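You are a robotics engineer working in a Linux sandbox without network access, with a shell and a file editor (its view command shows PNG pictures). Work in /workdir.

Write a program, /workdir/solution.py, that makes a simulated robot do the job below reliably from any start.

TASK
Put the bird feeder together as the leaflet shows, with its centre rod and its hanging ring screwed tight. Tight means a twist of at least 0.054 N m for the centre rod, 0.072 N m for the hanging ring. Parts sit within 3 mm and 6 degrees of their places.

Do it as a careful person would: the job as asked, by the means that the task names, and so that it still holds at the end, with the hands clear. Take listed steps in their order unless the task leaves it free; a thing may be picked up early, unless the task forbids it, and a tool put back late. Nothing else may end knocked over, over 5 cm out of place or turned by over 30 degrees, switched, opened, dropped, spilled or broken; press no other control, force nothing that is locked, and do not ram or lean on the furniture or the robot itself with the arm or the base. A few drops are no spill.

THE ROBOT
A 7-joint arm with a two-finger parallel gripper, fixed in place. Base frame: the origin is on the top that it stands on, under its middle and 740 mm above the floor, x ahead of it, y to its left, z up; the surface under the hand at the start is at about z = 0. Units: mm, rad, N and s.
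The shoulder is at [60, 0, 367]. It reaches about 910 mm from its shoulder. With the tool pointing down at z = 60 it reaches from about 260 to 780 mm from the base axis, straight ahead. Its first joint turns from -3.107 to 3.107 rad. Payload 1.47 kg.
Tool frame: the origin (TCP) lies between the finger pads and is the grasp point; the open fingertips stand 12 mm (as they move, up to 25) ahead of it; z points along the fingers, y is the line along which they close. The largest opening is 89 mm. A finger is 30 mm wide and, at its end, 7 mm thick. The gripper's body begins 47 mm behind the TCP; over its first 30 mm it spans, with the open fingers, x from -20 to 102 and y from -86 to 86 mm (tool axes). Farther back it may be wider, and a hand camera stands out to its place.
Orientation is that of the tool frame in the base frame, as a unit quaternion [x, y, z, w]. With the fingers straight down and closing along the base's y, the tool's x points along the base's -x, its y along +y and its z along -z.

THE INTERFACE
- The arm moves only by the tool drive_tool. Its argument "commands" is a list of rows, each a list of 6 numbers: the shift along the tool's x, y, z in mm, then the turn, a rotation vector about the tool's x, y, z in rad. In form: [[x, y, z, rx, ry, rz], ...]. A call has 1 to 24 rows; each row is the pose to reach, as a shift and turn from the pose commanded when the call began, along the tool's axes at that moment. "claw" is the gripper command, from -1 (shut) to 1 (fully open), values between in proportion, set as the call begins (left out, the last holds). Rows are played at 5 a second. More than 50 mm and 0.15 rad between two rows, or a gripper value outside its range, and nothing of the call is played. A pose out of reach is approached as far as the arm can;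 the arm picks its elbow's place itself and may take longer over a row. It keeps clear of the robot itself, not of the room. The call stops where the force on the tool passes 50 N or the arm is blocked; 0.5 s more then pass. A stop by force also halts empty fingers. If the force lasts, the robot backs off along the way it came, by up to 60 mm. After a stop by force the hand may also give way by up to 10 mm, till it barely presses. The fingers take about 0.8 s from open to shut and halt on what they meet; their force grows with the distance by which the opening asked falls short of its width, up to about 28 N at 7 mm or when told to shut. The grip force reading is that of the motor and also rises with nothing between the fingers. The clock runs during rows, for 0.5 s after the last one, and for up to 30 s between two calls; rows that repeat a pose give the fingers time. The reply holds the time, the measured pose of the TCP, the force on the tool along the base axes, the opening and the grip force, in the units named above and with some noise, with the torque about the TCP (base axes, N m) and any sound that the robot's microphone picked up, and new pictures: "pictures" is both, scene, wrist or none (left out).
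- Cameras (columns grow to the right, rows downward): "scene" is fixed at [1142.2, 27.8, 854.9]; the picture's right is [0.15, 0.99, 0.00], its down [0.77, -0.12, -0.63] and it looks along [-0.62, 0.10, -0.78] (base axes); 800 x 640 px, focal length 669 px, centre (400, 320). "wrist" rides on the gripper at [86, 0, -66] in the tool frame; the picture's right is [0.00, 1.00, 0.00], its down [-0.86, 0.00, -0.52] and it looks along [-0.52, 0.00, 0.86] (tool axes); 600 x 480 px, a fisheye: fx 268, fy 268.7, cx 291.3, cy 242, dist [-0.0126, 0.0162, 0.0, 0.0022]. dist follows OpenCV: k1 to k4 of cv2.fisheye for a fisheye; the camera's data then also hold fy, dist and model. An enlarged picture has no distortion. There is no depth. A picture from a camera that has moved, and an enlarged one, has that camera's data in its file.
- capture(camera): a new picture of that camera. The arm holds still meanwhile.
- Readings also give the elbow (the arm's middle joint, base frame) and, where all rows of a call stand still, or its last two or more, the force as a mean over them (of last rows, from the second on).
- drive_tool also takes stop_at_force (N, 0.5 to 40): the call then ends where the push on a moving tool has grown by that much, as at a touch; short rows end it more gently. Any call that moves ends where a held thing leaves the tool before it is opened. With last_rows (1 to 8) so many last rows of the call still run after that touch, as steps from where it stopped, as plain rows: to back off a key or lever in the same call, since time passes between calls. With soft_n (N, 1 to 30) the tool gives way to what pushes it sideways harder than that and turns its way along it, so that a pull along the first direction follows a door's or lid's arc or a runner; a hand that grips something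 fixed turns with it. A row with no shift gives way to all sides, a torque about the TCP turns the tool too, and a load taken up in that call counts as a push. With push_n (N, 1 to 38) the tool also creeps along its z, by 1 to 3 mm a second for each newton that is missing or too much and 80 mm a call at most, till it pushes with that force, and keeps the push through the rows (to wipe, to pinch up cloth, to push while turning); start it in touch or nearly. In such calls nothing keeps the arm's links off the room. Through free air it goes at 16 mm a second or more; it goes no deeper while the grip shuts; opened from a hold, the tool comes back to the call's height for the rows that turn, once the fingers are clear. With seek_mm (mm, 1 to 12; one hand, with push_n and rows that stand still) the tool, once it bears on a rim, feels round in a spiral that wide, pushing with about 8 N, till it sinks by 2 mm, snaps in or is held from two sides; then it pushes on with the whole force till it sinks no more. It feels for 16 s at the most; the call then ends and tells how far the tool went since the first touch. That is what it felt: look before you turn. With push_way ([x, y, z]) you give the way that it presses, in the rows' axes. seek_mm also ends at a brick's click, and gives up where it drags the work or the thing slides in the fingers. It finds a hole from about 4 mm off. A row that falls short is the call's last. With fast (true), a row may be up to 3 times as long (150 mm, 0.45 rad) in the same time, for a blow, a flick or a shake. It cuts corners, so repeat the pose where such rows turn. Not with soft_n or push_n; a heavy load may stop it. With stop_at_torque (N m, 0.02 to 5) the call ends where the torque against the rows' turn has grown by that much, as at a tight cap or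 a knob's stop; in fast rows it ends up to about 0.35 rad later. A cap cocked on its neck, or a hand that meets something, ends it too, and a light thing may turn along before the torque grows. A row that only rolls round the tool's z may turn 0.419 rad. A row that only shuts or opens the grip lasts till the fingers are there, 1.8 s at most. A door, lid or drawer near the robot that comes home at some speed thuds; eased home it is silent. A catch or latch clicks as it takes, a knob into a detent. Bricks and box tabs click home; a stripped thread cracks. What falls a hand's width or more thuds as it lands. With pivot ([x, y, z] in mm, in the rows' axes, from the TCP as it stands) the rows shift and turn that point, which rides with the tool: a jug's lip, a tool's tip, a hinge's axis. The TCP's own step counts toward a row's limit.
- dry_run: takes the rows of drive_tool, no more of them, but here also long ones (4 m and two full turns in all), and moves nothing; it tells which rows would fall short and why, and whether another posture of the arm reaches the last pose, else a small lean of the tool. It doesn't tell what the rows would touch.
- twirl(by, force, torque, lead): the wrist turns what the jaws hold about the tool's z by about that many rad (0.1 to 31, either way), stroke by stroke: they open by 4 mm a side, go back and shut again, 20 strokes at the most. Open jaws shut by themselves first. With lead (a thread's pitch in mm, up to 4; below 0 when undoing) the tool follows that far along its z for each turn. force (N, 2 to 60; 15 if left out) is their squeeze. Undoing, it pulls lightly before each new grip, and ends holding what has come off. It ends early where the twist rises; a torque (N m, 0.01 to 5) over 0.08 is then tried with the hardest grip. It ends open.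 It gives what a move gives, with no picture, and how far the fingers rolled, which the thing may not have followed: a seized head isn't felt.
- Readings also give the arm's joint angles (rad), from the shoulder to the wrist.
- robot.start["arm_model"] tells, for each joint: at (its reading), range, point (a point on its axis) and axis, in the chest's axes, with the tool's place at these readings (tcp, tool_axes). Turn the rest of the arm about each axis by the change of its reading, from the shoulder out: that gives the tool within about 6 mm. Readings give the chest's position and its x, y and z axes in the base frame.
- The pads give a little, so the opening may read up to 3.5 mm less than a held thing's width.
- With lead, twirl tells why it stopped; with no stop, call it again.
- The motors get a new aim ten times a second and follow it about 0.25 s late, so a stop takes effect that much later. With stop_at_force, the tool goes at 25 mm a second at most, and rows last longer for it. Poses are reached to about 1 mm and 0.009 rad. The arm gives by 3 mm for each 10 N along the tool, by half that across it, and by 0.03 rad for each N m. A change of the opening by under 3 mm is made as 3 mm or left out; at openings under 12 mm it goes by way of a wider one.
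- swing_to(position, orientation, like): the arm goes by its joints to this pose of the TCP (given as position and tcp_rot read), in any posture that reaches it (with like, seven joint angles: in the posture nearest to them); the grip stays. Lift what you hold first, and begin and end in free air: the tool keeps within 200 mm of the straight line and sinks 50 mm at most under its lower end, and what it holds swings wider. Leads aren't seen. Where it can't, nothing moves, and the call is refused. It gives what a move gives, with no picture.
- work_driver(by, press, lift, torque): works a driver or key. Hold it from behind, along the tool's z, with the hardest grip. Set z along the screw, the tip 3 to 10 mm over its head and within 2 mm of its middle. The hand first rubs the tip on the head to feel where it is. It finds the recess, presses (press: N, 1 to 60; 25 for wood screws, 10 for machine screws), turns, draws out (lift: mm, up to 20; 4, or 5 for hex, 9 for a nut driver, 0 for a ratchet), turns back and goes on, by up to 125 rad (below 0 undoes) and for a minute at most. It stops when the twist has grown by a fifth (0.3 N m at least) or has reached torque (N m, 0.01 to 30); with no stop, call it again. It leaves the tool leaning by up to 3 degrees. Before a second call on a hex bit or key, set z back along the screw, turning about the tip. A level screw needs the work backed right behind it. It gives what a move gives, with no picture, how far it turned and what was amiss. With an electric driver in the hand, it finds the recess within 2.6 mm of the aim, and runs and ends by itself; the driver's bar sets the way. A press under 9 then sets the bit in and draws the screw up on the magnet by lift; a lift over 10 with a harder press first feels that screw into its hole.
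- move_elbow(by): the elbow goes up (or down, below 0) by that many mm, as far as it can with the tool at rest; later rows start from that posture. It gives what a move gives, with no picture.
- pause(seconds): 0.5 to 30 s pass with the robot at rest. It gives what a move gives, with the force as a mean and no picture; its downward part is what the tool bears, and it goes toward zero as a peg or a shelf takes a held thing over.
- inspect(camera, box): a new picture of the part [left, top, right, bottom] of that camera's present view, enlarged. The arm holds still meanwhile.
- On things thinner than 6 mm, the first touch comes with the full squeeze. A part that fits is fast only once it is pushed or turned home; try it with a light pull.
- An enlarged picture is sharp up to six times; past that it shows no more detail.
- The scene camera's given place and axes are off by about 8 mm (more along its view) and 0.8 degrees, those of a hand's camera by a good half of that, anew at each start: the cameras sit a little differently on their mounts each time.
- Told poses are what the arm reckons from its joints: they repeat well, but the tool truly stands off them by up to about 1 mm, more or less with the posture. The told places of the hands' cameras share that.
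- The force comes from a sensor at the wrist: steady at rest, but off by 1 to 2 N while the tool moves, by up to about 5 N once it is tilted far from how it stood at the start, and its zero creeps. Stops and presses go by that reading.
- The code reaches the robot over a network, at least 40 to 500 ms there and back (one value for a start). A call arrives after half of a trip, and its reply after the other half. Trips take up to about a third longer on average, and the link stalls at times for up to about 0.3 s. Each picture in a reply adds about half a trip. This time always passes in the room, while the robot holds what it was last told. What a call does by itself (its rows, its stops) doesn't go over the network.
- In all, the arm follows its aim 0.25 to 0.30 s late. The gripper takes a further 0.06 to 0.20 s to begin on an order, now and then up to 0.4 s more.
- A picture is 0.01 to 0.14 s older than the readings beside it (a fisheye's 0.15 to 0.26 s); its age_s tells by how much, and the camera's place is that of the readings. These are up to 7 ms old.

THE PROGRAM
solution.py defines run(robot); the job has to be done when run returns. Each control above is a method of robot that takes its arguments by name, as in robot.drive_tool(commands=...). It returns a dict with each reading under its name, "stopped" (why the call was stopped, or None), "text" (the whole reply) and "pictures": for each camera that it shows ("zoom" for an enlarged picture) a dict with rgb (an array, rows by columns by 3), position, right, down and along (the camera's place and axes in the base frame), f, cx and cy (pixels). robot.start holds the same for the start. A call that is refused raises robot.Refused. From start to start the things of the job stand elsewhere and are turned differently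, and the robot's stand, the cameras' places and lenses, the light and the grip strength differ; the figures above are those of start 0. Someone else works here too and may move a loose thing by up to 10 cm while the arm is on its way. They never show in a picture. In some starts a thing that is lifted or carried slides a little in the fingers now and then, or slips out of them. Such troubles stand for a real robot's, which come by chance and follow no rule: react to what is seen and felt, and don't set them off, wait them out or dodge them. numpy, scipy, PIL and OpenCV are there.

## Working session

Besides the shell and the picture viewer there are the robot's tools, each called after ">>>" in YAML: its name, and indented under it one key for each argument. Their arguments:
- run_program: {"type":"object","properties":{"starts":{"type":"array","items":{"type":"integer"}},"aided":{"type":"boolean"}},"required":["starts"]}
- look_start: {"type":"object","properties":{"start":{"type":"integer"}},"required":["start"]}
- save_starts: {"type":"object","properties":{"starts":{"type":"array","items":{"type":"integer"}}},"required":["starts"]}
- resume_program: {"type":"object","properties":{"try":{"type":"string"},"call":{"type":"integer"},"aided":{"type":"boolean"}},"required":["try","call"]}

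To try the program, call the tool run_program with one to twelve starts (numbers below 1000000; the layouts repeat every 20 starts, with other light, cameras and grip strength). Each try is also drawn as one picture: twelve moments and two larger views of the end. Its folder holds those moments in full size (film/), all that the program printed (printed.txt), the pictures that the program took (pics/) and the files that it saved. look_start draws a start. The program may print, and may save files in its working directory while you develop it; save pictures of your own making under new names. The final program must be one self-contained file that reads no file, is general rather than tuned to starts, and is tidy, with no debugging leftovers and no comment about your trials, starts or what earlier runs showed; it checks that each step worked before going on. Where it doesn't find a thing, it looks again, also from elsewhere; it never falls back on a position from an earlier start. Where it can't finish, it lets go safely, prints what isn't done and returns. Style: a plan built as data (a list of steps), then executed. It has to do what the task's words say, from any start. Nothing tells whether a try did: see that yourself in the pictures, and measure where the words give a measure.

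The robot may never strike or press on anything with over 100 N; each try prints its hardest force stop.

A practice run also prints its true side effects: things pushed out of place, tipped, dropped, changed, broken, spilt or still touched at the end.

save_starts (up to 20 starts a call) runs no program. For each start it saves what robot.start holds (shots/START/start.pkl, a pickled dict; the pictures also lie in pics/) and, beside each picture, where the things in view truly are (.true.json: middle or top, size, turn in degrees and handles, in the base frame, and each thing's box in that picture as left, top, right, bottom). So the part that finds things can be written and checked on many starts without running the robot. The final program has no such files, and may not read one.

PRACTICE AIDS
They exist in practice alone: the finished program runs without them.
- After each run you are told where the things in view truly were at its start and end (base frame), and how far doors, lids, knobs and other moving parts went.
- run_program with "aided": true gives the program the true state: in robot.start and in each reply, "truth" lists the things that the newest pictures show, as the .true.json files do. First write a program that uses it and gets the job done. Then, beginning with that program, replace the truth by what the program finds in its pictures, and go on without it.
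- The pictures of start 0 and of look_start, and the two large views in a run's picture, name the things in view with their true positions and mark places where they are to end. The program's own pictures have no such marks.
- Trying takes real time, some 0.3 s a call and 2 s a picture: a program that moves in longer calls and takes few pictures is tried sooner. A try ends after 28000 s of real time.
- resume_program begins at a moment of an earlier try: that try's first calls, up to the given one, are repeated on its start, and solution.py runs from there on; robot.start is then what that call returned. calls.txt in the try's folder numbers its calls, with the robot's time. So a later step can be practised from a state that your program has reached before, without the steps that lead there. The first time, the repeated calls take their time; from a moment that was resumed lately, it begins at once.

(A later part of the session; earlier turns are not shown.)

```bash
cd /workdir; cp solution.py solution_at_0521.py
diff -r src_v11 src_v12 | head -150; cat src/f_planner.py
```

```text
diff -r src_v11/e_sight.py src_v12/e_sight.py
48c48
<     """Poses to try for a part that was seen at one: the same, end for end, at rest close by, and turned."""
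---
>     """Poses to try for a part that was seen at one: the same, end for end, on its side, at rest close by, and turned."""
50a51,52
>     if body.shape.clear:
>         yield turned(body, body.centre, np.pi / 2 * body.pose[:3, 1])

# ---------------------------------------------------------------- choosing grips and places

HOVER = 62.0
WRIST_LIMIT, FOREARM_LIMIT = 2.6, 2.3


@dataclass(eq=False)
class Place:
    """Where a part is let go: a pose in the frame of its guide, if any, entered from a height above it.

    It may stop short of that by play. drop tells how far it is meant to slide on down by itself.
    """
    guide: str
    seat: np.ndarray
    entry: float
    play: float = PLAY
    final: bool = False
    drop: float = 0.0

    def short(self, drop):
        return Place(self.guide, raised(self.seat, drop), max(self.entry - drop, 0), drop=drop)


@dataclass
class Move:
    """A way to move a part: its grip, its pose at the start, and its pose at the place in the guide's frame."""
    grip: Grip
    start: np.ndarray
    place: Place
    seat: np.ndarray


class Planner:
    """Chooses grips that are in reach and clear of everything, both where a part is and where it goes."""

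    def __init__(self, space):
        self.space, self.joints, self.things = space, space.joints, space.things
        self.failed = []

    def frame(self, place):
        return self.things[place.guide].pose if place.guide else np.eye(4)

    def effort(self, name, part, grip, lift):
        """The cost of having the hand on a part at a pose, of shifting it by lift, and of leaving it."""
        tool, wide = part @ grip.tool, grip.opening
        if tool[2, 2] > -0.45 or abs(self.joints.wrist_turn(tool)) > WRIST_LIMIT:
            return np.inf
        checks = [(tool, wide, 0.7), (shifted(tool, lift), grip.width, 3), (backed(tool, HOVER), wide, 5), (tool, grip.width, 0.7)]
        checks += [(shifted(tool, length * unit(lift)), grip.width, 2) for length in np.arange(12, norm(lift), 20)]
        checks += [(backed(tool, d), wide, 2) for d in (15, 35)]
        if not all(self.space.clear(Body(hand_shape(round(opening)), at), margin, [name]) for at, opening, margin in checks):
            return np.inf
        postures = [self.joints.solve(at) for at, _, _ in checks[:3]]
        if any(angles is None or abs(angles[4]) > FOREARM_LIMIT for angles in postures) or np.ptp(postures, axis=0).max() > 0.9:
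            return np.inf
        if not all(self.space.links_clear(angles, 5) for angles in postures):
            return np.inf
        hand = Body(hand_shape(round(wide)), tool)
        room = min(gap_between(hand, other, 6) for other in self.space.others(name, *GUIDES))
        distrust = sum(distance(tool, other) < 20 for other in self.failed)
        return 3 * max(map(self.joints.strain, postures)) + 0.15 * (6 - room) + 2 * distrust

    def at_ease(self, name, part, grip):
        """Whether the hand can follow a part to a pose; through a straight wrist, the arm would swing round."""
        return self.effort(name, part, grip, UP) < 4 and abs(self.joints.solve(part @ grip.tool)[5]) > 0.16

    def cheapest(self, name, part, grip, lift):
        """The best of the turns that leave the part the same: its cost, and the part's pose so turned."""
        options = [part @ symmetry for symmetry in KINDS[kind_of(name)].symmetries]
        costs = [0.1 * self.joints.wrist_turn(option @ grip.tool) ** 2 for option in options]
        best = np.inf, part
        for k in np.argsort(costs):
            if costs[k] < best[0] - 0.05:
                best = min(best, (costs[k] + self.effort(name, options[k], grip, lift), options[k]), key=score)
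        return best

    def lift(self, name):
        """The shift that frees a part from what it stands in: upward, or outward from under the robot's stand."""
        body = self.things[name]
        way = body.pose[:3, 2] if lean(body.pose) < KINDS[kind_of(name)].wobble + 0.03 else UP
        if gap_between(Body(body.shape, raised(body.pose, 50)), self.things["stand"], 8) < 8:
            way = unit(body.centre * (1, 1, 0)) + 0.3 * UP
        lifts = [length * way for length in range(15, 190, 10)]
        return next((lift for lift in lifts if self.space.clear(Body(body.shape, shifted(body.pose, lift)), 7, [name])), lifts[1])

    def spots(self, name, tilt, yaws):
        """Free places where a part can rest at a tilt, those with room around them and easy to reach first.

        The table is taken to end with the trays, the leaflet and the robot.
        """
        corners = np.vstack([(0, 0, 0), *(self.things[guide].vertices for guide in ("rack", "tray", "leaflet"))])
        sides = ConvexHull(corners[:, :2]).equations
        points = carry(self.things["base"].pose, plane_grid((450, 450), 18).reshape(-1, 3))
        points = points[(points[:, :2] @ sides[:, :2].T + sides[:, 2]).max(1) < -30]
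        room = np.min([body.distance(points + 7 * UP) for body in self.space.others(name, "rack", "tray")], 0)
        costs = abs(norm((points - self.joints.points[0])[:, :2], axis=1) - 450) + 3 * np.maximum(75 - room, 0)
        spots = []
        for point in points[room > 25][np.argsort(costs[room > 25])]:
            for yaw in yaws:
                body = resting(kind_of(name), tilt, yaw, point + self.space.floor_at(point) * UP)
                if (not any(other == yaw and apart(body.pose, spot.seat) < 60 for other, spot in spots)
                        and self.space.clear(Body(body.shape, raised(body.pose, 7)), 6.5, [name])
                        and self.space.clear(Body(body.shape, raised(body.pose, 11)), 14, [name, "rack", "tray"])):
                    spots.append((yaw, Place(None, body.pose, 2)))
        return [spot for _, spot in spots]

    def places(self, step, tier):
        """Where a part may go: first its seat, then places to stand it for a new grip, then places to lay it."""
        name, kind = step.name, kind_of(step.name)
        entry, tilts = step.mouth - step.seat[2, 3], rad(KINDS[kind].tilts)
        if tier == 0:
            return [Place("base", raised(step.seat, step.thread), entry - step.thread, step.play, final=True)]
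        if tier == 2:
            spots = [spot for tilt in tilts[1:] for spot in self.spots(name, tilt, np.arange(8) * np.pi / 4)]
            return spots + [spot.short(5) for spot in spots]
        if kind not in HOLDERS:
            spots = self.spots(name, 0, np.arange(0, KINDS[kind].turns[1], np.pi / 4))
            return spots + [spot.short(drop) for drop in (18, 44) for spot in spots]
        holders = [Place("rack", holder, HOLDER_DEPTH[kind]) for holder in HOLDERS[kind]]
        holders += [Place("base", seat, entry, step.play) for seat in later_seats(step)]
        holders = [place for place in holders if self.space.vacant(kind, self.frame(place) @ place.seat, name)]
        return [place.short(8) for place in self.places(step, 0) + holders] if kind == "perch" else holders

    def choose(self, step, in_hand=None, direct=True):
        """The first move of the shortest chain that takes a part to its seat, or None.

        in_hand is the grip if the part is held already. Unless direct, the seat is not the first stop.
        """
        name, grips = step.name, sorted(KINDS[kind_of(step.name)].grips, key=lambda grip: grip.cost)
        places, lift = functools.cache(functools.partial(self.places, step)), None if in_hand else self.lift(name)

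        @functools.cache
        def hold(place, grip, taking=True):
            if place:
                part = raised(self.frame(place) @ place.seat, -taking * place.drop)
                return self.cheapest(name, part, grip, (place.entry + taking * place.drop + 20) * UP)
            return (0, None) if in_hand else self.cheapest(name, self.things[name].pose, grip, lift)

        def link(origin, place, usable):
            best = np.inf, None
            for grip in usable:
                if grip.cost < best[0] and grip.cost + hold(origin, grip)[0] < best[0]:
                    (taking, start), (leaving, seat) = hold(origin, grip), hold(place, grip, False)
                    if grip.cost + taking + leaving < best[0]:
                        best = grip.cost + taking + leaving, Move(grip, start, place, inv(self.frame(place)) @ seat)
            return best[1]

        def onward(origin, tiers, usable):
            for tier in tiers:
                for place in places(tier):
                    move = link(origin, place, usable)
                    if move and (tier == 0 or onward(place, range(tier), grips)):
                        return move
            return None

        return onward(None, range(0 if direct else 1, 3), [in_hand] if in_hand else grips)
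```

View /workdir/runs/037_start1011/film.png

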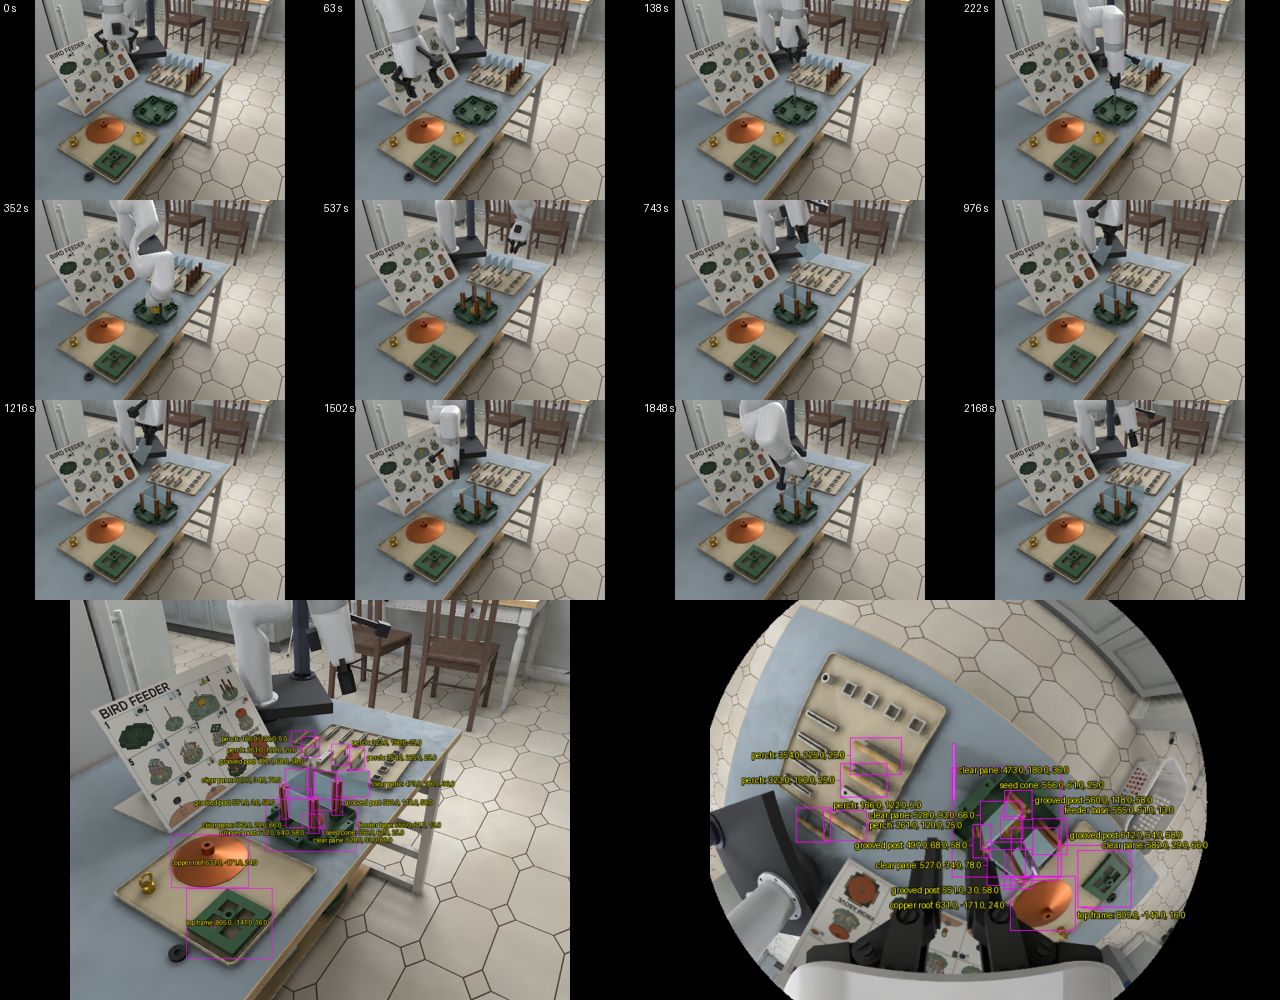

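```bash
cd /workdir; cat src/e_sight.py
```

```text
# ---------------------------------------------------------------- finding the things

# Where to look first for the things around the feeder base: in its frame, and how far around.
AROUND_BASE = {"rack": ((220, -90, 0), 90), "tray": ((-260, -20, 0), 90), "leaflet": ((0, 200, 0), 130)}

# How far a fit may be expected to shift and turn a thing.
FLAT = (3, 3, 0.2, 0.001, 0.001, 0.03)
SLIGHT = (1.5, 1.5, 0.5, 0.001, 0.001, 0.012)
ON_ITS_FOOT = (2, 2, 0.1, 0.04, 0.002, 0.04)
SEATED = (0.6, 0.6, 0.6, 0.008, 0.008, 0.015)
IN_PADS = (1.5, 1.5, 0.3, 0.02, 0.02, 0.02)
ON_PADS = (1.5, 1.5, 0.3, 0.002, 0.002, 0.02)

# Shares of a part's outline that the pictures bear out: it is worth a closer look, it counts as seen, a search ends.
LIKELY, SHOWN, SURE = 0.5, 0.6, 0.68

# A search that finds nothing for sure is made anew from other sides, and over another radius.
SEARCHES = (((1.0, -1.0), 180), ((0.3, -1.7), 250), ((1.7, -0.3), 210))


def kind_of(name):
    return name.split()[0]


def later_seats(step):
    """The seats of the parts of the same kind that come later; a part may stand in one of them for a new grip."""
    return [later.seat for later in PLAN[PLAN.index(step) + 1:] if kind_of(later.name) == kind_of(step.name)]


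def recognise(view):
    """The base, the trays and the leaflet where one picture shows them, or None."""
    def shown(body):
        return support(body, [view], within=2)

    bases = [search(Body(SHAPES["base"], pose(spot)), [view], 60, np.pi / 4, finest=2) for spot in green_spots(view)]
    for base in sorted(bases, key=shown, reverse=True):
        guesses = [{name: search(Body(SHAPES[name], base.pose @ spin(side) @ pose(place)), [view], reach, 0.25, finest=3)
                    for name, (place, reach) in AROUND_BASE.items()} for side in QUARTERS]
        found = max(guesses, key=lambda guess: sum(map(shown, guess.values())))
        dbg("recognise", "%.2f" % shown(base), xyz(base.pose), ["%.2f" % shown(body) for body in found.values()])
        if shown(base) > 0.5 and np.mean([shown(body) for body in found.values()]) > 0.5:
            return dict(found, base=base)
    return None


def guesses(kind, body, views):
    """Poses to try for a part that was seen at one: the same, end for end, on its side, at rest close by, and turned."""
    length = body.lengthwise
    yield from (body, turned(body, body.centre, np.pi * unit(np.cross(length, UP))))
    if body.shape.clear:
        yield turned(body, body.centre, np.pi / 2 * body.pose[:3, 1])
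    for tilt in KINDS[kind].tilts[::-1]:
        yield from hunt(kind, views, body.centre * (1, 1, 0) + 3 * UP, 40, rad(tilt))[:2]
    for twist in (np.pi * UP, 0.5 * length, -0.5 * length, np.pi * length, 0.2 * UP, -0.2 * UP):
        yield turned(body, body.centre, twist)


class Sight:
    """Looks for the things and keeps their places up to date. feeder names the parts that are in place."""

    def __init__(self, arm, space):
        self.arm, self.space, self.things = arm, space, space.things
        self.feeder, self.mistaken, self.fruitless = ["base"], [], 0

    def viewpoint(self, point, distance, side, pitch, earlier):
        """A free tool pose from which the hand camera faces a point, apart from earlier views."""
        joints, eye, ahead = self.arm.joints, self.arm.mount[:3, 3], self.arm.mount[:3, 2]
        options = itertools.product(np.arange(-2.0, 2.01, 0.25), (-0.3, 0, 0.25, 0.5, 0.75, 1.0), (1.0, 1.3, 1.7))
        screens = [self.things[name] for name in ("leaflet", "stand")]
        for turned, tilt, scale in sorted(options, key=lambda o: abs(o[0] - side) + 1.5 * abs(o[1] - pitch) + 2 * o[2]):
            axes = pointing_down(joints.bearing(point) + turned, tilt)
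            tool = pose(point - axes @ (eye + scale * distance * ahead), axes)
            if any(unit(point - view.eye) @ axes @ ahead > np.cos(0.42) for view in earlier):
                continue
            angles = joints.solve(tool)
            if (angles is not None and joints.strain(angles) < 0.25
                    and not any(body.hides(point[None], carry(tool, eye))[0] for body in screens)
                    and self.space.free(tool, angles, WIDEST, 25)):
                return tool
        raise Trouble("no viewpoint is in reach")

    def views(self, points, distance, margin, sides, pitch, slack=0.0):
        """Pictures of some points from several sides, which agree with each other to about slack."""
        views, middle = [], (points.min(0) + points.max(0)) / 2
        for side in sides if self.arm.angles[6] * sides[0] < 0 else sides[::-1]:
            self.space.travel(self.viewpoint(middle, distance, side, pitch, views))
            if self.arm.held:
                self.arm.rest()
            else:
                self.arm.fingers(WIDEST)
            views.append(self.arm.look(points, margin))
            views[-1].slack = slack
        return views

    def views_afar(self, points, margin, sides=(1.0, -1.0)):
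        """Two pictures of a wide area."""
        return self.views(points, 370, margin, sides, 0.25, slack=0.8)

    def covers(self, *names):
        """All that may hide the named things."""
        return self.space.others(*names) + ([self.arm.load] if self.arm.held else [])

    def shows(self, name, body, views):
        """How well the pictures bear out a part's outline and colour, from 0 to 1."""
        colour = colouring(body, views, kind_of(name))[0]
        return support(body, views, self.covers(name)) * min(0.4 + 2 * colour, 1)

    # The first look round

    def sketch(self):
        """Places the base, the trays and the leaflet roughly. As the room isn't known yet, the hand only rises for this."""
        arm = self.arm
        for height in (420, 490):
            arm.line(raised(arm.tool, max(height - arm.tool[2, 3], 0)), rest=2)
            scene = View(arm.robot.capture(camera="scene")["pictures"]["scene"], covers=[arm.hand])
            found = recognise(scene) or recognise(arm.view(arm.robot.capture(camera="wrist")["pictures"]["wrist"]))
            if found:
                self.things.update(found, room=Body(SHAPES["room"], found["rack"].pose))
                for kind, holders in HOLDERS.items():
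                    for number, holder in enumerate(holders, 1):
                        self.things[f"{kind} {number}"] = Body(SHAPES[kind], found["rack"].pose @ holder)
                return scene
        raise Trouble("the feeder base and the trays were not found")

    def calibrate(self):
        """Finds how the hand camera really sits, from pictures of the base all around.

        The base's x is taken away from the robot, so that the panes that are hardest to reach come first.
        """
        base, mount, views, apparent = self.things["base"], self.arm.mount, [], []
        way = -1 if self.arm.angles[6] > 0 else 1
        for side, pitch, reach in ((1.9, 0, 60), (0.7, 0.5, 20), (-0.5, 0, 20), (-1.9, 0, 20)):
            views += self.views(base.vertices, 230, reach, [way * side], pitch)
            base = at_best_range(search(base, views[-1:], reach, 0.08), views[-1], 18)
            base = refine(base, views[-1:], (5, 5, 5, 0.01, 0.01, 0.03), windows=(2, 1.5, 1, 1))
            dbg("base view %.2f" % support(base, views[-1:]), xyz(base.pose))
            if support(base, views[-1:]) < 0.5:
                raise Trouble("the feeder base is not where it was seen")
            apparent.append(base.pose)
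            base = Body(base.shape, level(base.pose))

        def unpack(numbers):
            return mount @ nudge(numbers[:6], (6,) * 3 + (0.01,) * 3), base.pose @ nudge(numbers[6:], (9, 9, 0.15, 0, 0, 0.03))

        def placed(numbers):
            camera, place = unpack(numbers)
            return [view.pose @ inv(view.tool @ camera) @ place for view in views]

        numbers = fit_outlines([(base.shape, view, ()) for view in views], placed, 12, (1.0, 1.5, 1.0, 1.0, 0.8, 0.8), apparent)
        dbg("calibrated", np.array([support(Body(base.shape, at), [view], within=0.9) for at, view in zip(placed(numbers), views)]), xyz(unpack(numbers)[1]))
        if min(support(Body(base.shape, at), [view], within=0.9) for at, view in zip(placed(numbers), views)) < 0.6:
            raise Trouble("the pictures of the feeder base do not agree")
        self.arm.mount, place = unpack(numbers)
        table = sample(views[1].colours(), views[1].project(base.centre + 108 * around(UP, 60)))
        self.arm.tint = np.median(table, 0) * (1, 1, 0)
        shift = (place - self.things["base"].pose)[:3, 3] * (1, 1, 0)
        for body in self.space.others("base", *FIXED):
            body.pose = shifted(body.pose, shift)
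        outward = self.arm.joints.bearing(place[:3, 3])
        self.things["base"].pose = level(place) @ spin(min(QUARTERS, key=lambda side: abs(wrap(heading(place) + side - outward))))

    def survey(self):
        """Finds the base, the trays, the leaflet and the parts."""
        scene = self.sketch()
        self.calibrate()
        for tray in ("rack", "tray"):
            views = self.relocate(tray, 60)
            names = [step.name for step in PLAN[::-1] if (kind_of(step.name) in HOLDERS) == (tray == "rack")]
            lost = [name for name in names if name not in self.things or self.near(name, self.things[name].pose, views)[0] < SHOWN]
            dbg("survey", tray, xyz(self.things[tray].pose), "lost", lost)
            for name in lost:
                self.things.pop(name, None)
            for name in lost:
                shown, body = self.spot(name, views, self.things[tray].centre, 230)
                if shown > LIKELY:
                    self.things[name] = body
        measured = [self.things["base"], *self.space.others("base", "leaflet", *FIXED)]
        register(scene, Body(Group(measured), measured[0].pose), 60)
        self.things["leaflet"] = search(self.things["leaflet"], [scene], 35, 0.08, finest=2)
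        self.arm.scene = scene

    # The base and the trays

    def members(self, guide):
        return self.feeder if guide == "base" else [guide]

    def whole(self, guide):
        """The feeder as far as it is built, or a tray, as one body."""
        return Body(Group([self.things[name] for name in self.members(guide)]), self.things[guide].pose)

    def follow(self, guide, views):
        """The pose in which the feeder or a tray appears in pictures, or None if it is not about where it was."""
        body, covers = self.whole(guide), self.covers(*self.members(guide))
        if len(borne_out(body, views, covers)) < 30:
            return body.pose
        seen, shown = refit(body, views, SLIGHT, covers, 6, 0.05)
        dbg("follow", guide, "%.2f" % shown, (xyz(seen.pose) - xyz(body.pose))[:4])
        if shown < 0.42:
            return None
        self.space.move(guide, seen.pose)
        return seen.pose

    def relocate(self, guide, reach=110.0):
        """Looks for the feeder or a tray from two sides, and once more over a wider area if in doubt; returns the pictures."""
        for reach, enough in ((reach, SHOWN), (130, LIKELY)):
            body = self.whole(guide)
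            views = self.views_afar(body.vertices, reach)
            fits = [refine(search(body, views, part, part / 300), views, FLAT) for part in (reach / 2, reach)]
            shown, seen = max(((support(fit, views, within=1.2), fit) for fit in fits), key=score)
            dbg("relocate", guide, "%.2f" % shown, xyz(seen.pose), [round(support(fit, views, within=1.2), 2) for fit in fits])
            if shown > enough:
                self.space.move(guide, seen.pose)
                return views
        raise Trouble(f"the {guide} was not found")

    # The parts

    def near(self, name, place, views):
        """How well a part shows very near a pose, upright or leaning in a holder; and the part as it is seen there."""
        body, covers, wobble = Body(SHAPES[kind_of(name)], place), self.covers(name), KINDS[kind_of(name)].wobble
        fits = []
        for angle in {0, wobble, -wobble}:
            seen = refine(turned(body, carry(place, 9 * UP), angle * place[:3, 0]), views, SEATED, covers)
            fits.append((support(seen, views, covers) - 0.1 * (angle != 0), seen))
        return max(fits, key=score)

    def above(self, name, place, views, reach):
        """The same for a part that may not have sunk all the way down to the pose."""
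        lifted = best_of([Body(SHAPES[kind_of(name)], place)], views, self.covers(name), np.outer(np.arange(2, reach), UP), 1.0)
        down, up = (self.near(name, at, views) for at in (place, lifted.pose))
        dbg("above", name, "%.2f" % down[0], (down[1].pose - place)[:3, 3], "%.2f" % up[0], (up[1].pose - place)[2, 3].round(1))
        return up if up[0] > down[0] + 0.12 else down

    def fit_loose(self, name, body, views, reach):
        """A loose part as the pictures show it: standing on the floor under it, or else leaning."""
        covers, length = self.covers(name), KINDS[kind_of(name)].length
        if length and lean(body.pose) > np.pi / 2:
            body = Body(body.shape, body.pose @ upended(length))
        leaning = lean_into_place(body, views, covers, reach)
        fits = [(self.shows(name, leaning, views) - 0.08, leaning)] if lean(leaning.pose) > 0.06 else []
        for start in (body, leaning):
            if lean(start.pose) < 0.3:
                standing = Body(body.shape, level(start.pose, self.space.floor_at(start.centre)))
                standing = refine(search(standing, views, reach, 0.25, covers), views, FLAT, covers)
                standing.pose = level(standing.pose, self.space.floor_at(standing.centre))
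                fits.append((self.shows(name, standing, views), standing))
        return max(fits, key=score)[1]

    def doubt(self, shown, body):
        """A sighting counts for less where one like it has proved false."""
        return shown - 0.15 * sum(other.shape is body.shape and alike(body, other) for other in self.mistaken), body

    def at_rest(self, name, body, views):
        """A loose part as a sighting, which counts for less if the part could not rest so."""
        dbg("  loose %.2f" % self.shows(name, body, views), xyz(body.pose), self.space.steady(name, body))
        return self.doubt(self.shows(name, body, views) * (1 if self.space.steady(name, body) else 0.6), body)

    def spot(self, name, views, middle, reach, best=(0, None)):
        """The best sighting of a part whose place isn't known: in a holder, standing, lying, or leaning in the rack."""
        kind, rack, bare = kind_of(name), self.things["rack"], [view.without(self.covers(name)) for view in views]
        for holder in (rack.pose @ holder for holder in HOLDERS.get(kind, ())):
            if self.space.vacant(kind, holder, name):
                shown, body = self.near(name, holder, views)
                best = max(best, self.doubt(shown + 0.12, body), key=score)
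        for tilt in KINDS[kind].tilts:
            if best[0] < (0.62 if tilt and kind not in HOLDERS else 0.8):
                for body in hunt(kind, bare, middle * (1, 1, 0) + 3 * UP, reach, rad(tilt)):
                    if best[0] < 0.8:
                        best = max(best, self.at_rest(name, self.fit_loose(name, body, bare, 9), bare), key=score)
        if SHAPES[kind].clear and best[0] < 0.8 and norm(rack.centre - middle) < reach:
            for body in hunt_in_row(kind, bare, rack.pose):
                body = refine(body, views, ON_ITS_FOOT, self.covers(name), pose(body.pose[:3, 3], rack.pose[:3, :3]), (3, 2, 1.1, 0.7))
                best = max(best, self.at_rest(name, body, bare), key=score)
        dbg("spot", name, "%.2f" % best[0], best[1] and xyz(best[1].pose))
        return best

    def find(self, step, place):
        """Looks for a part around a place, then all over the work: in a seat, in a holder or loose."""
        name, best, (sides, radius) = step.name, (0, None), SEARCHES[self.fruitless % len(SEARCHES)]
        middles = sorted((self.things[guide].centre for guide in GUIDES), key=lambda middle: norm(middle - place))
        for middle in (place, *middles):
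            middle = middle * (1, 1, 0) + 20 * UP
            views = self.views_afar(middle + radius * around(UP, 8), 20, sides)
            for guide in GUIDES:
                if norm(self.things[guide].centre - middle) < 220 and self.follow(guide, views) is None:
                    self.relocate(guide)
            base = self.things["base"].pose
            seats = [step.seat @ spin(angle) for angle in (np.arange(0, np.pi, 0.2) if name == "ring" else [0])]
            seats += [seat for seat in later_seats(step) if self.space.vacant(kind_of(name), base @ seat, name)]
            finds = [self.above(name, base @ seat, views, step.mouth - seat[2, 3]) for seat in seats]
            best = max([best, *(self.doubt(*find) for find in finds if find[0] > SHOWN)], key=score)
            best = self.spot(name, views, middle, radius + 30, best)
            if best[0] > SURE:
                break
        self.fruitless += best[0] < SURE
        if best[0] < LIKELY:
            self.mistaken.clear()
            raise Trouble("the part was not found")
        self.things[name] = best[1]

    def keep(self, name, shown, body, complaint):
        """Notes a part's place if it shows well enough there, and else forgets it."""
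        if shown < SHOWN:
            raise Trouble(complaint, self.forget(name))
        self.things[name] = body

    def forget(self, name):
        """Gives up a part's place as false; returns where that was."""
        self.mistaken.append(self.things.pop(name))
        return self.mistaken[-1].centre

    def study(self, name):
        """Measures a part that lies or leans, from three sides and close by.

        A pose in which it could not rest counts less, and one that a known part has doesn't count.
        """
        body, best, covers = self.things[name], (0, None), self.covers(name)
        views = self.views(body.vertices, 220, 25, (1.5, 0.0, -1.5), 0.1, slack=0.6)
        for count, guess in enumerate(guesses(kind_of(name), body, views)):
            seen = by_its_ends(self.fit_loose(name, guess, views, 8), views, covers)
            if all(norm(seen.centre - other.centre) > 8 for other in covers if other.shape is seen.shape):
                best = max(best, (support(seen, views, covers) - 0.15 * (not self.space.steady(name, seen)), seen), key=score)
            dbg("study", name, "%.2f" % support(seen, views, covers), xyz(seen.pose), seen.centre, self.space.steady(name, seen))
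            if count and best[0] > 0.86:
                break
        self.keep(name, *best, "the part is not where it was seen")
        self.space.unsink(self.things[name])

    def confirm(self, name):
        """Measures a part from where the hand hovers over it. A standing pane shows edge on: what bears it tells more."""
        body, guide = self.things[name], self.space.bearer(self.things[name].centre)
        if guide and body.shape.clear and lean(body.pose) < 0.2:
            return self.check(name, guide, inv(self.things[guide].pose) @ body.pose, 3)
        views = [self.arm.look(body.vertices, 14)]
        seen, shown = refit(body, views, FLAT, self.covers(name), 5, 0.06)
        dbg("confirm", name, "%.2f" % shown, (xyz(seen.pose) - xyz(body.pose))[:4])
        self.keep(name, shown, seen, "the part is not where it was seen")

    def check(self, name, guide, seat, reach):
        """Looks whether a part stands at a pose in the guide's frame, or above it."""
        views = [self.arm.look(self.things[name].vertices, 20), self.arm.look(self.whole(guide).vertices, 10)]
        frame = self.follow(guide, views)
        if frame is None:
            views = self.relocate(guide)
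            frame = self.things[guide].pose
        shown, seen = self.above(name, frame @ seat, views, reach)
        seen.pose = self.things[guide].pose @ inv(frame) @ seen.pose
        self.keep(name, shown, seen, "the part does not show in its place")

    def side_view(self, guide, frame):
        """The fixed camera's view of the part in the fingers, set right by the feeder or the tray under it."""
        points = self.arm.load.vertices
        under = guide and Body(self.whole(guide).shape, frame)
        if under:
            points = np.r_[points, under.vertices[norm((under.vertices - points.mean(0))[:, :2], axis=1) < 110]]
        view = self.arm.watch(points, 15)
        if under:
            register(view, under, 6, self.covers(*self.members(guide)))
            dbg("side view %.2f" % support(under, [view], self.covers(*self.members(guide))), carry(inv(view.pose), under.centre) - carry(inv(self.arm.scene.pose), under.centre), 1000 * turn_of(inv(view.pose) @ self.arm.scene.pose))
        view.slack = 0.7 if under else 2.0
        return view

    def measure_load(self, views, grip, doubted=False):
        """Measures how the part sits in the fingers, where it may have slid or rolled; tells whether it shows there."""
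        load, covers = self.arm.load, self.space.others()
        freedom = ON_PADS if load.shape.flat else IN_PADS
        pads = pose(carry(load.pose, grip.point), self.arm.tool[:3, :3] @ turn((np.pi / 2, 0, 0)))
        for reach, swing in ((8, 0.2), (25, 1.2)):
            rivals = [search(load, views, reach, swing, covers, pads, 0.7), load]
            for k, axis in itertools.product((0, 1), np.eye(3)):
                pivot, axis = carry(rivals[k].pose, grip.point), rivals[k].pose[:3, :3] @ axis
                if abs(axis @ pads[:3, 2]) < 0.3 and not load.shape.flat:
                    rolls = [turned(rivals[k], pivot, angle * axis) for angle in grid(swing, 0.025)]
                    rivals[k] = best_of(rolls, views, covers, np.zeros((1, 3)), 1.0)
            slides = np.r_[np.outer(either(4, 8, 12), UP), np.outer(either(2.5, 5, 8), unit(np.cross(pads[:3, 2], UP)))]
            rivals += [Body(load.shape, shifted(load.pose, slide)) for slide in slides]
            seen, shown = best_fit(load, rivals, views, freedom, covers, pads, 4 if doubted else 12)
            if shown > 0.7:
                break
        dbg("load %.2f" % shown, (inv(pads) @ seen.pose @ inv(load.pose) @ pads)[:3, 3], np.degrees(turn_of(inv(pads) @ seen.pose @ inv(load.pose) @ pads)), ["%.2f/%d" % (support(seen, [view], covers), len(borne_out(seen, [view], covers))) for view in views])
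        if shown > 0.5:
            self.arm.hold(load.shape, seen.pose)
        return shown > 0.5

    def review(self):
        """Looks at the finished feeder from three sides; names the parts that do not show in their places."""
        views = self.views(self.whole("base").vertices, 330, 15, (1.7, 0.0, -1.7), 0.5)
        if self.follow("base", views) is None:
            return list(self.feeder)
        hits = {name: borne_out(self.things[name], views, self.covers(name), 1.5) for name in self.feeder}
        dbg("review", {name: (len(hit), round(hit.mean(), 2) if len(hit) else 0) for name, hit in hits.items()})
        return [name for name, hit in hits.items() if len(hit) > 30 and hit.mean() < 0.3]
```

```bash
cd /workdir; grep -n -i "pane" src/b_shapes.py src/c_vision.py src/d_arm.py | head -40; sed -n '/^KINDS/,/^}/p' src/b_shapes.py; head -5 runs/037_start1011/calls.txt; cat dev/v.py; ls runs/037_start1011/pics | grep png | tr '\n' ' '
```

```text
src/b_shapes.py:60:def pane_shape():
src/b_shapes.py:118:    "pane": [pose((167.6, 73.6 + 47 * k, TRAY_FLOOR)) for k in range(4)],
src/b_shapes.py:121:HOLDER_DEPTH = {"rod": 25.0, "post": 12.0, "pane": 14.0, "perch": 14.0}
src/b_shapes.py:127:    for kind, half in (("post", (11, 11)), ("pane", (39, 5)), ("perch", (37.9, 7.8))):
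src/b_shapes.py:195:    "pane": pane_shape(), "perch": perch_shape(), "frame": frame_shape(), "roof": funnel_shape(77.8, 2, 12.8, 22, 40),
src/b_shapes.py:207:    "rod": ((0.08, -0.12, -0.3), (0.13, 0.18, 0.5)), "pane": ((0, -0.04, -0.05), (0.06, 0.09, 0.35)),
src/b_shapes.py:283:    "pane": Kind([0, np.pi], (0, 90), [
src/b_shapes.py:333:    *on_each_side("pane", pose((0, SOCKET, SOCKET_TOP)), BASE_FLOOR + 100, play=14),
src/c_vision.py:348:        near = np.argsort(-colour)[:len(shifts) // (1 if kind in ("pane", "rod") else 12)]
KINDS = {
    "rod": Kind(ANY_TURN, (0, 90), [
        *grips((0, 0, 135), 10, pad=(0, 12)),
        *grips((0, 0, 132), 10, pitches=LEANING, pad=(0, 11)),
        *grips((0, 0, 105), 10, pitches=either(45, 60), pad=(-11, 4)),
        *grips((0, 0, 80), 10, pitches=either(90), pad=(0, 3.5))]),
    "cone": Kind(ANY_TURN, (0, 119), [
        *grips((0, 0, 28), 19, pitches=(0, *either(15, 28, 38, 44, 52, 58)), pad=(7.5, 4)),
        *grips((0, 0, 1.5), 54, pitches=(-60, *either(90, 119)), pad=(0, 6), cost=2)]),
    "post": Kind(QUARTERS, (0, 90), [
        *grips((0, 0, 90), 15.8, pad=(0, 10)),
        *grips((0, 0, 88), 15.8, pitches=LEANING, pad=(6, 8)),
        *grips((0, 0, 72), 15.8, pitches=either(40, 50, 60), pad=(-11, 6)),
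        *grips((0, 0, 50), 15.8, pitches=either(90), pad=(0, 5)),
        *grips((0, 0, 62), 15.8, pitches=either(90), pad=(0, 2), cost=1)], length=100),
    "pane": Kind([0, np.pi], (0, 90), [
        *grips((0, 0, 72), 3, pitches=either(33, 40, 48), pad=(4, 7)),
        *grips((0, 0, 73), 3, pitches=either(20, 26, 33), pad=(4, 7), aside=10, cost=0.5),
        *grips((0, 0, 74), 3, pitches=either(15), pad=(4, 6), aside=14, cost=1.2),
        *grips((0, 0, 58), 71, yaws=(90,), pitches=either(45, 55), pad=(-13.7, 1.8)),
        *grips((0, 0, 40), 71, yaws=(90,), pitches=either(90), pad=(0, 0.6)),
        *grips((0, 0, 40), 71, yaws=(90,), pitches=either(65, 77), pad=(-12.5, 0.75), cost=1),
        *grips((0, 0, 40), 80, rolls=either(90), pitches=(0, *either(15, 25, 35)), pad=(12.5, 0.75), cost=0.5),
        *grips((0, 0, 76), 3, pitches=(0, *either(20, 33)), pad=(10, 3), cost=5)], length=80, wobble=0.089),
    "perch": Kind([0, np.pi], (0, 85), [
        *grips((0, 0, 36), 12, pitches=(0, *either(15, 30)), rolls=(0, *either(14, 20, 26)), pad=(6, 8)),
        *grips((PIN, 0, 21.5), 6, yaws=either(90), pitches=either(45), pad=(-12.2, 3.3)),
        *grips((0, 0, 36), 12, rolls=either(75, 85, 95, 105), pad=(0, 4.5)),
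        *grips((PIN, 0, 13), 6, yaws=either(90), pitches=either(85, 95, 105), pad=(0, 2.5), cost=0.5)]),
    "frame": Kind(QUARTERS, (0,), grips((0, 0, 18), 21.4, yaws=range(0, 90, 15), pitches=(0, *LEANING), pad=(10.5, 4.2))),
    "roof": Kind(ANY_TURN, (0,), grips((0, 0, 31), 25.6, pitches=(0, *LEANING), pad=(8, 5))),
    "washer": Kind(ANY_TURN, (0,), grips((0, 0, 5), 30.9, pitches=(0, *LEANING), pad=(9.5, 2.6)), length=7, shut=28),
    "ring": Kind([0, np.pi], (0, 108), [
        *grips((0, 0, 30), 5.6, pad=(0, 11)),
        *grips((0, 0, 31), 5.6, pitches=LEANING, pad=(4, 8)),
        *grips((0, 0, 8), 23.8, yaws=either(0, 15), pitches=(0, *LEANING), pad=(10, 4), cost=1),
        *grips((0, 0, 28), 31.8, yaws=(90,), pitches=(0, *LEANING), pad=(4, 6), cost=1),
        *grips((0, 0, 7), 23.8, yaws=(73, 90, 107), pitches=either(60), pad=(-10, 4)),
        *grips((0, 0, 6), 23.8, yaws=(73, 90, 107), pitches=either(90, 108, 125), pad=(-6, 6))]),
}
1 2.1 s drive_tool
2 2.4 s capture
3 9.1 s swing_to
4 10.3 s drive_tool
5 10.6 s inspect
from tools import *
# v.py run idx,idx,.. [raw]  : logged pictures with the model (as known when taken) drawn in
L=load(sys.argv[1]); ims=[]; raw=len(sys.argv)>3 and 'r' in sys.argv[3]; nxt=len(sys.argv)>3 and 'n' in sys.argv[3]
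for i in eval('['+sys.argv[2]+']'):
    l=L['views'][i]; v=logview(l); src=L['views'][i+1] if nxt and i+1<len(L['views']) else (dict(things=L['things']) if nxt else l)
    B=[b for n,b in bodies(src).items() if n not in('stand','mast','leaflet','room')]
    if l['held']: B.append(Body(SHAPES[l['held'][0]],l.get('at',l['tool'])@l['held'][1]))
    im=cv2.resize(v.rgb,(600,600*v.size[1]//v.size[0])); im=(255*(im/255.)**.75).astype(np.uint8); k=600/v.size[0]
    if not raw:
        for j,b in enumerate(B):
            P=visible_edges(b,v,[o for o in B if o is not b],5)[0]
            for u in (v.project(P)+.5)*k-.5: cv2.circle(im,tuple((u*16).astype(int).tolist()),12,(255,0,255) if not(l['held'] and b is B[-1]) else (0,255,255),-1,16,4)
    cv2.putText(im,'%d #%d'%(i,l['call']),(5,20),0,.6,(255,255,0),2); ims.append(im)
show(ims,int(sys.argv[4]) if len(sys.argv)>4 else 3)
000_scene.png 000_wrist.png 002_scene.png 006_zoom.png 010_zoom.png 014_zoom.png 018_zoom.png 021_zoom.png 025_zoom.png 029_zoom.png 033_zoom.png 038_zoom.png 050_zoom.png 051_zoom.png 052_zoom.png 056_zoom.png 057_zoom.png 058_zoom.png 067_zoom.png 068_zoom.png 073_zoom.png 074_zoom.png 1002_zoom.png 1005_zoom.png 1006_zoom.png 1009_zoom.png 1013_zoom.png 1016_zoom.png 1017_zoom.png 1020_zoom.png 1023_zoom.png 1026_zoom.png 1027_zoom.png 1030_zoom.png 1033_zoom.png 1036_zoom.png 1037_zoom.png 1040_zoom.png 1043_zoom.png 1046_zoom.png 1047_zoom.png 1050_zoom.png 1053_zoom.png 127_zoom.png 128_zoom.png 134_zoom.png 143_zoom.png 144_zoom.png 145_zoom.png 185_zoom.png 186_zoom.png 189_zoom.png 197_zoom.png 198_zoom.png 199_zoom.png 207_zoom.png 208_zoom.png 211_zoom.png 219_zoom.png 220_zoom.png 222_zoom.png 233_zoom.png 234_zoom.png 239_zoom.png 247_zoom.png 248_zoom.png 249_zoom.png 256_zoom.png 257_zoom.png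 261_zoom.png 270_zoom.png 271_zoom.png 272_zoom.png 283_zoom.png 284_zoom.png 289_zoom.png 290_zoom.png 298_zoom.png 299_zoom.png 300_zoom.png 309_zoom.png 310_zoom.png 313_zoom.png 314_zoom.png 324_zoom.png 325_zoom.png 326_zoom.png 335_zoom.png 336_zoom.png 339_zoom.png 340_zoom.png 349_zoom.png 350_zoom.png 351_zoom.png 355_zoom.png 356_zoom.png 357_zoom.png 365_zoom.png 366_zoom.png 371_zoom.png 372_zoom.png 387_zoom.png 388_zoom.png 391_zoom.png 395_zoom.png 398_zoom.png 399_zoom.png 400_zoom.png 405_zoom.png 406_zoom.png 407_zoom.png 415_zoom.png 416_zoom.png 419_zoom.png 420_zoom.png 429_zoom.png 430_zoom.png 433_zoom.png 436_zoom.png 440_zoom.png 443_zoom.png 446_zoom.png 447_zoom.png 450_zoom.png 453_zoom.png 456_zoom.png 457_zoom.png 460_zoom.png 464_zoom.png 467_zoom.png 468_zoom.png 471_zoom.png 474_zoom.png 477_zoom.png 478_zoom.png 481_zoom.png 484_zoom.png 488_zoom.png 489_zoom.png 492_zoom.png 495_zoom.png 498_zoom.png 499_zoom.png 502_zoom.png 505_zoom.png 508_zoom.png 509_zoom.png 513_zoom.png 516_zoom.png 519_zoom.png 520_zoom.png 523_zoom.png 526_zoom.png 529_zoom.png 530_zoom.png 533_zoom.png 536_zoom.png 540_zoom.png 541_zoom.png 544_zoom.png 547_zoom.png 550_zoom.png 551_zoom.png 554_zoom.png 557_zoom.png 561_zoom.png 562_zoom.png 563_zoom.png 569_zoom.png 570_zoom.png 573_zoom.png 576_zoom.png 579_zoom.png 580_zoom.png 583_zoom.png 586_zoom.png 589_zoom.png 590_zoom.png 593_zoom.png 596_zoom.png 600_zoom.png 601_zoom.png 604_zoom.png 607_zoom.png 610_zoom.png 613_zoom.png 616_zoom.png 617_zoom.png 620_zoom.png 623_zoom.png 626_zoom.png 627_zoom.png 631_zoom.png 634_zoom.png 637_zoom.png 638_zoom.png 641_zoom.png 644_zoom.png 647_zoom.png 648_zoom.png 651_zoom.png 654_zoom.png 657_zoom.png 658_zoom.png 662_zoom.png 665_zoom.png 668_zoom.png 671_zoom.png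 674_zoom.png 675_zoom.png 678_zoom.png 681_zoom.png 684_zoom.png 685_zoom.png 688_zoom.png 691_zoom.png 701_zoom.png 704_zoom.png 707_zoom.png 710_zoom.png 713_zoom.png 718_zoom.png 727_zoom.png 728_zoom.png 736_zoom.png 739_zoom.png 742_zoom.png 746_zoom.png 749_zoom.png 752_zoom.png 757_zoom.png 767_zoom.png 768_zoom.png 769_zoom.png 772_zoom.png 773_zoom.png 775_zoom.png 797_zoom.png 798_zoom.png 802_zoom.png 803_zoom.png 806_zoom.png 807_zoom.png 816_zoom.png 817_zoom.png 821_zoom.png 824_zoom.png 827_zoom.png 828_zoom.png 831_zoom.png 834_zoom.png 837_zoom.png 838_zoom.png 841_zoom.png 844_zoom.png 847_zoom.png 848_zoom.png 851_zoom.png 854_zoom.png 857_zoom.png 858_zoom.png 861_zoom.png 865_zoom.png 868_zoom.png 869_zoom.png 872_zoom.png 875_zoom.png 878_zoom.png 879_zoom.png 882_zoom.png 885_zoom.png 888_zoom.png 889_zoom.png 892_zoom.png 895_zoom.png 898_zoom.png 899_zoom.png 902_zoom.png 905_zoom.png 909_zoom.png 910_zoom.png 913_zoom.png 916_zoom.png 919_zoom.png 920_zoom.png 923_zoom.png 926_zoom.png 929_zoom.png 932_zoom.png 935_zoom.png 936_zoom.png 939_zoom.png 942_zoom.png 946_zoom.png 947_zoom.png 948_zoom.png 951_zoom.png 952_zoom.png 953_zoom.png 961_zoom.png 962_zoom.png 965_zoom.png 966_zoom.png 975_zoom.png 976_zoom.png 979_zoom.png 982_zoom.png 985_zoom.png 986_zoom.png 989_zoom.png 992_zoom.png 995_zoom.png 996_zoom.png 999_zoom.png 
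```

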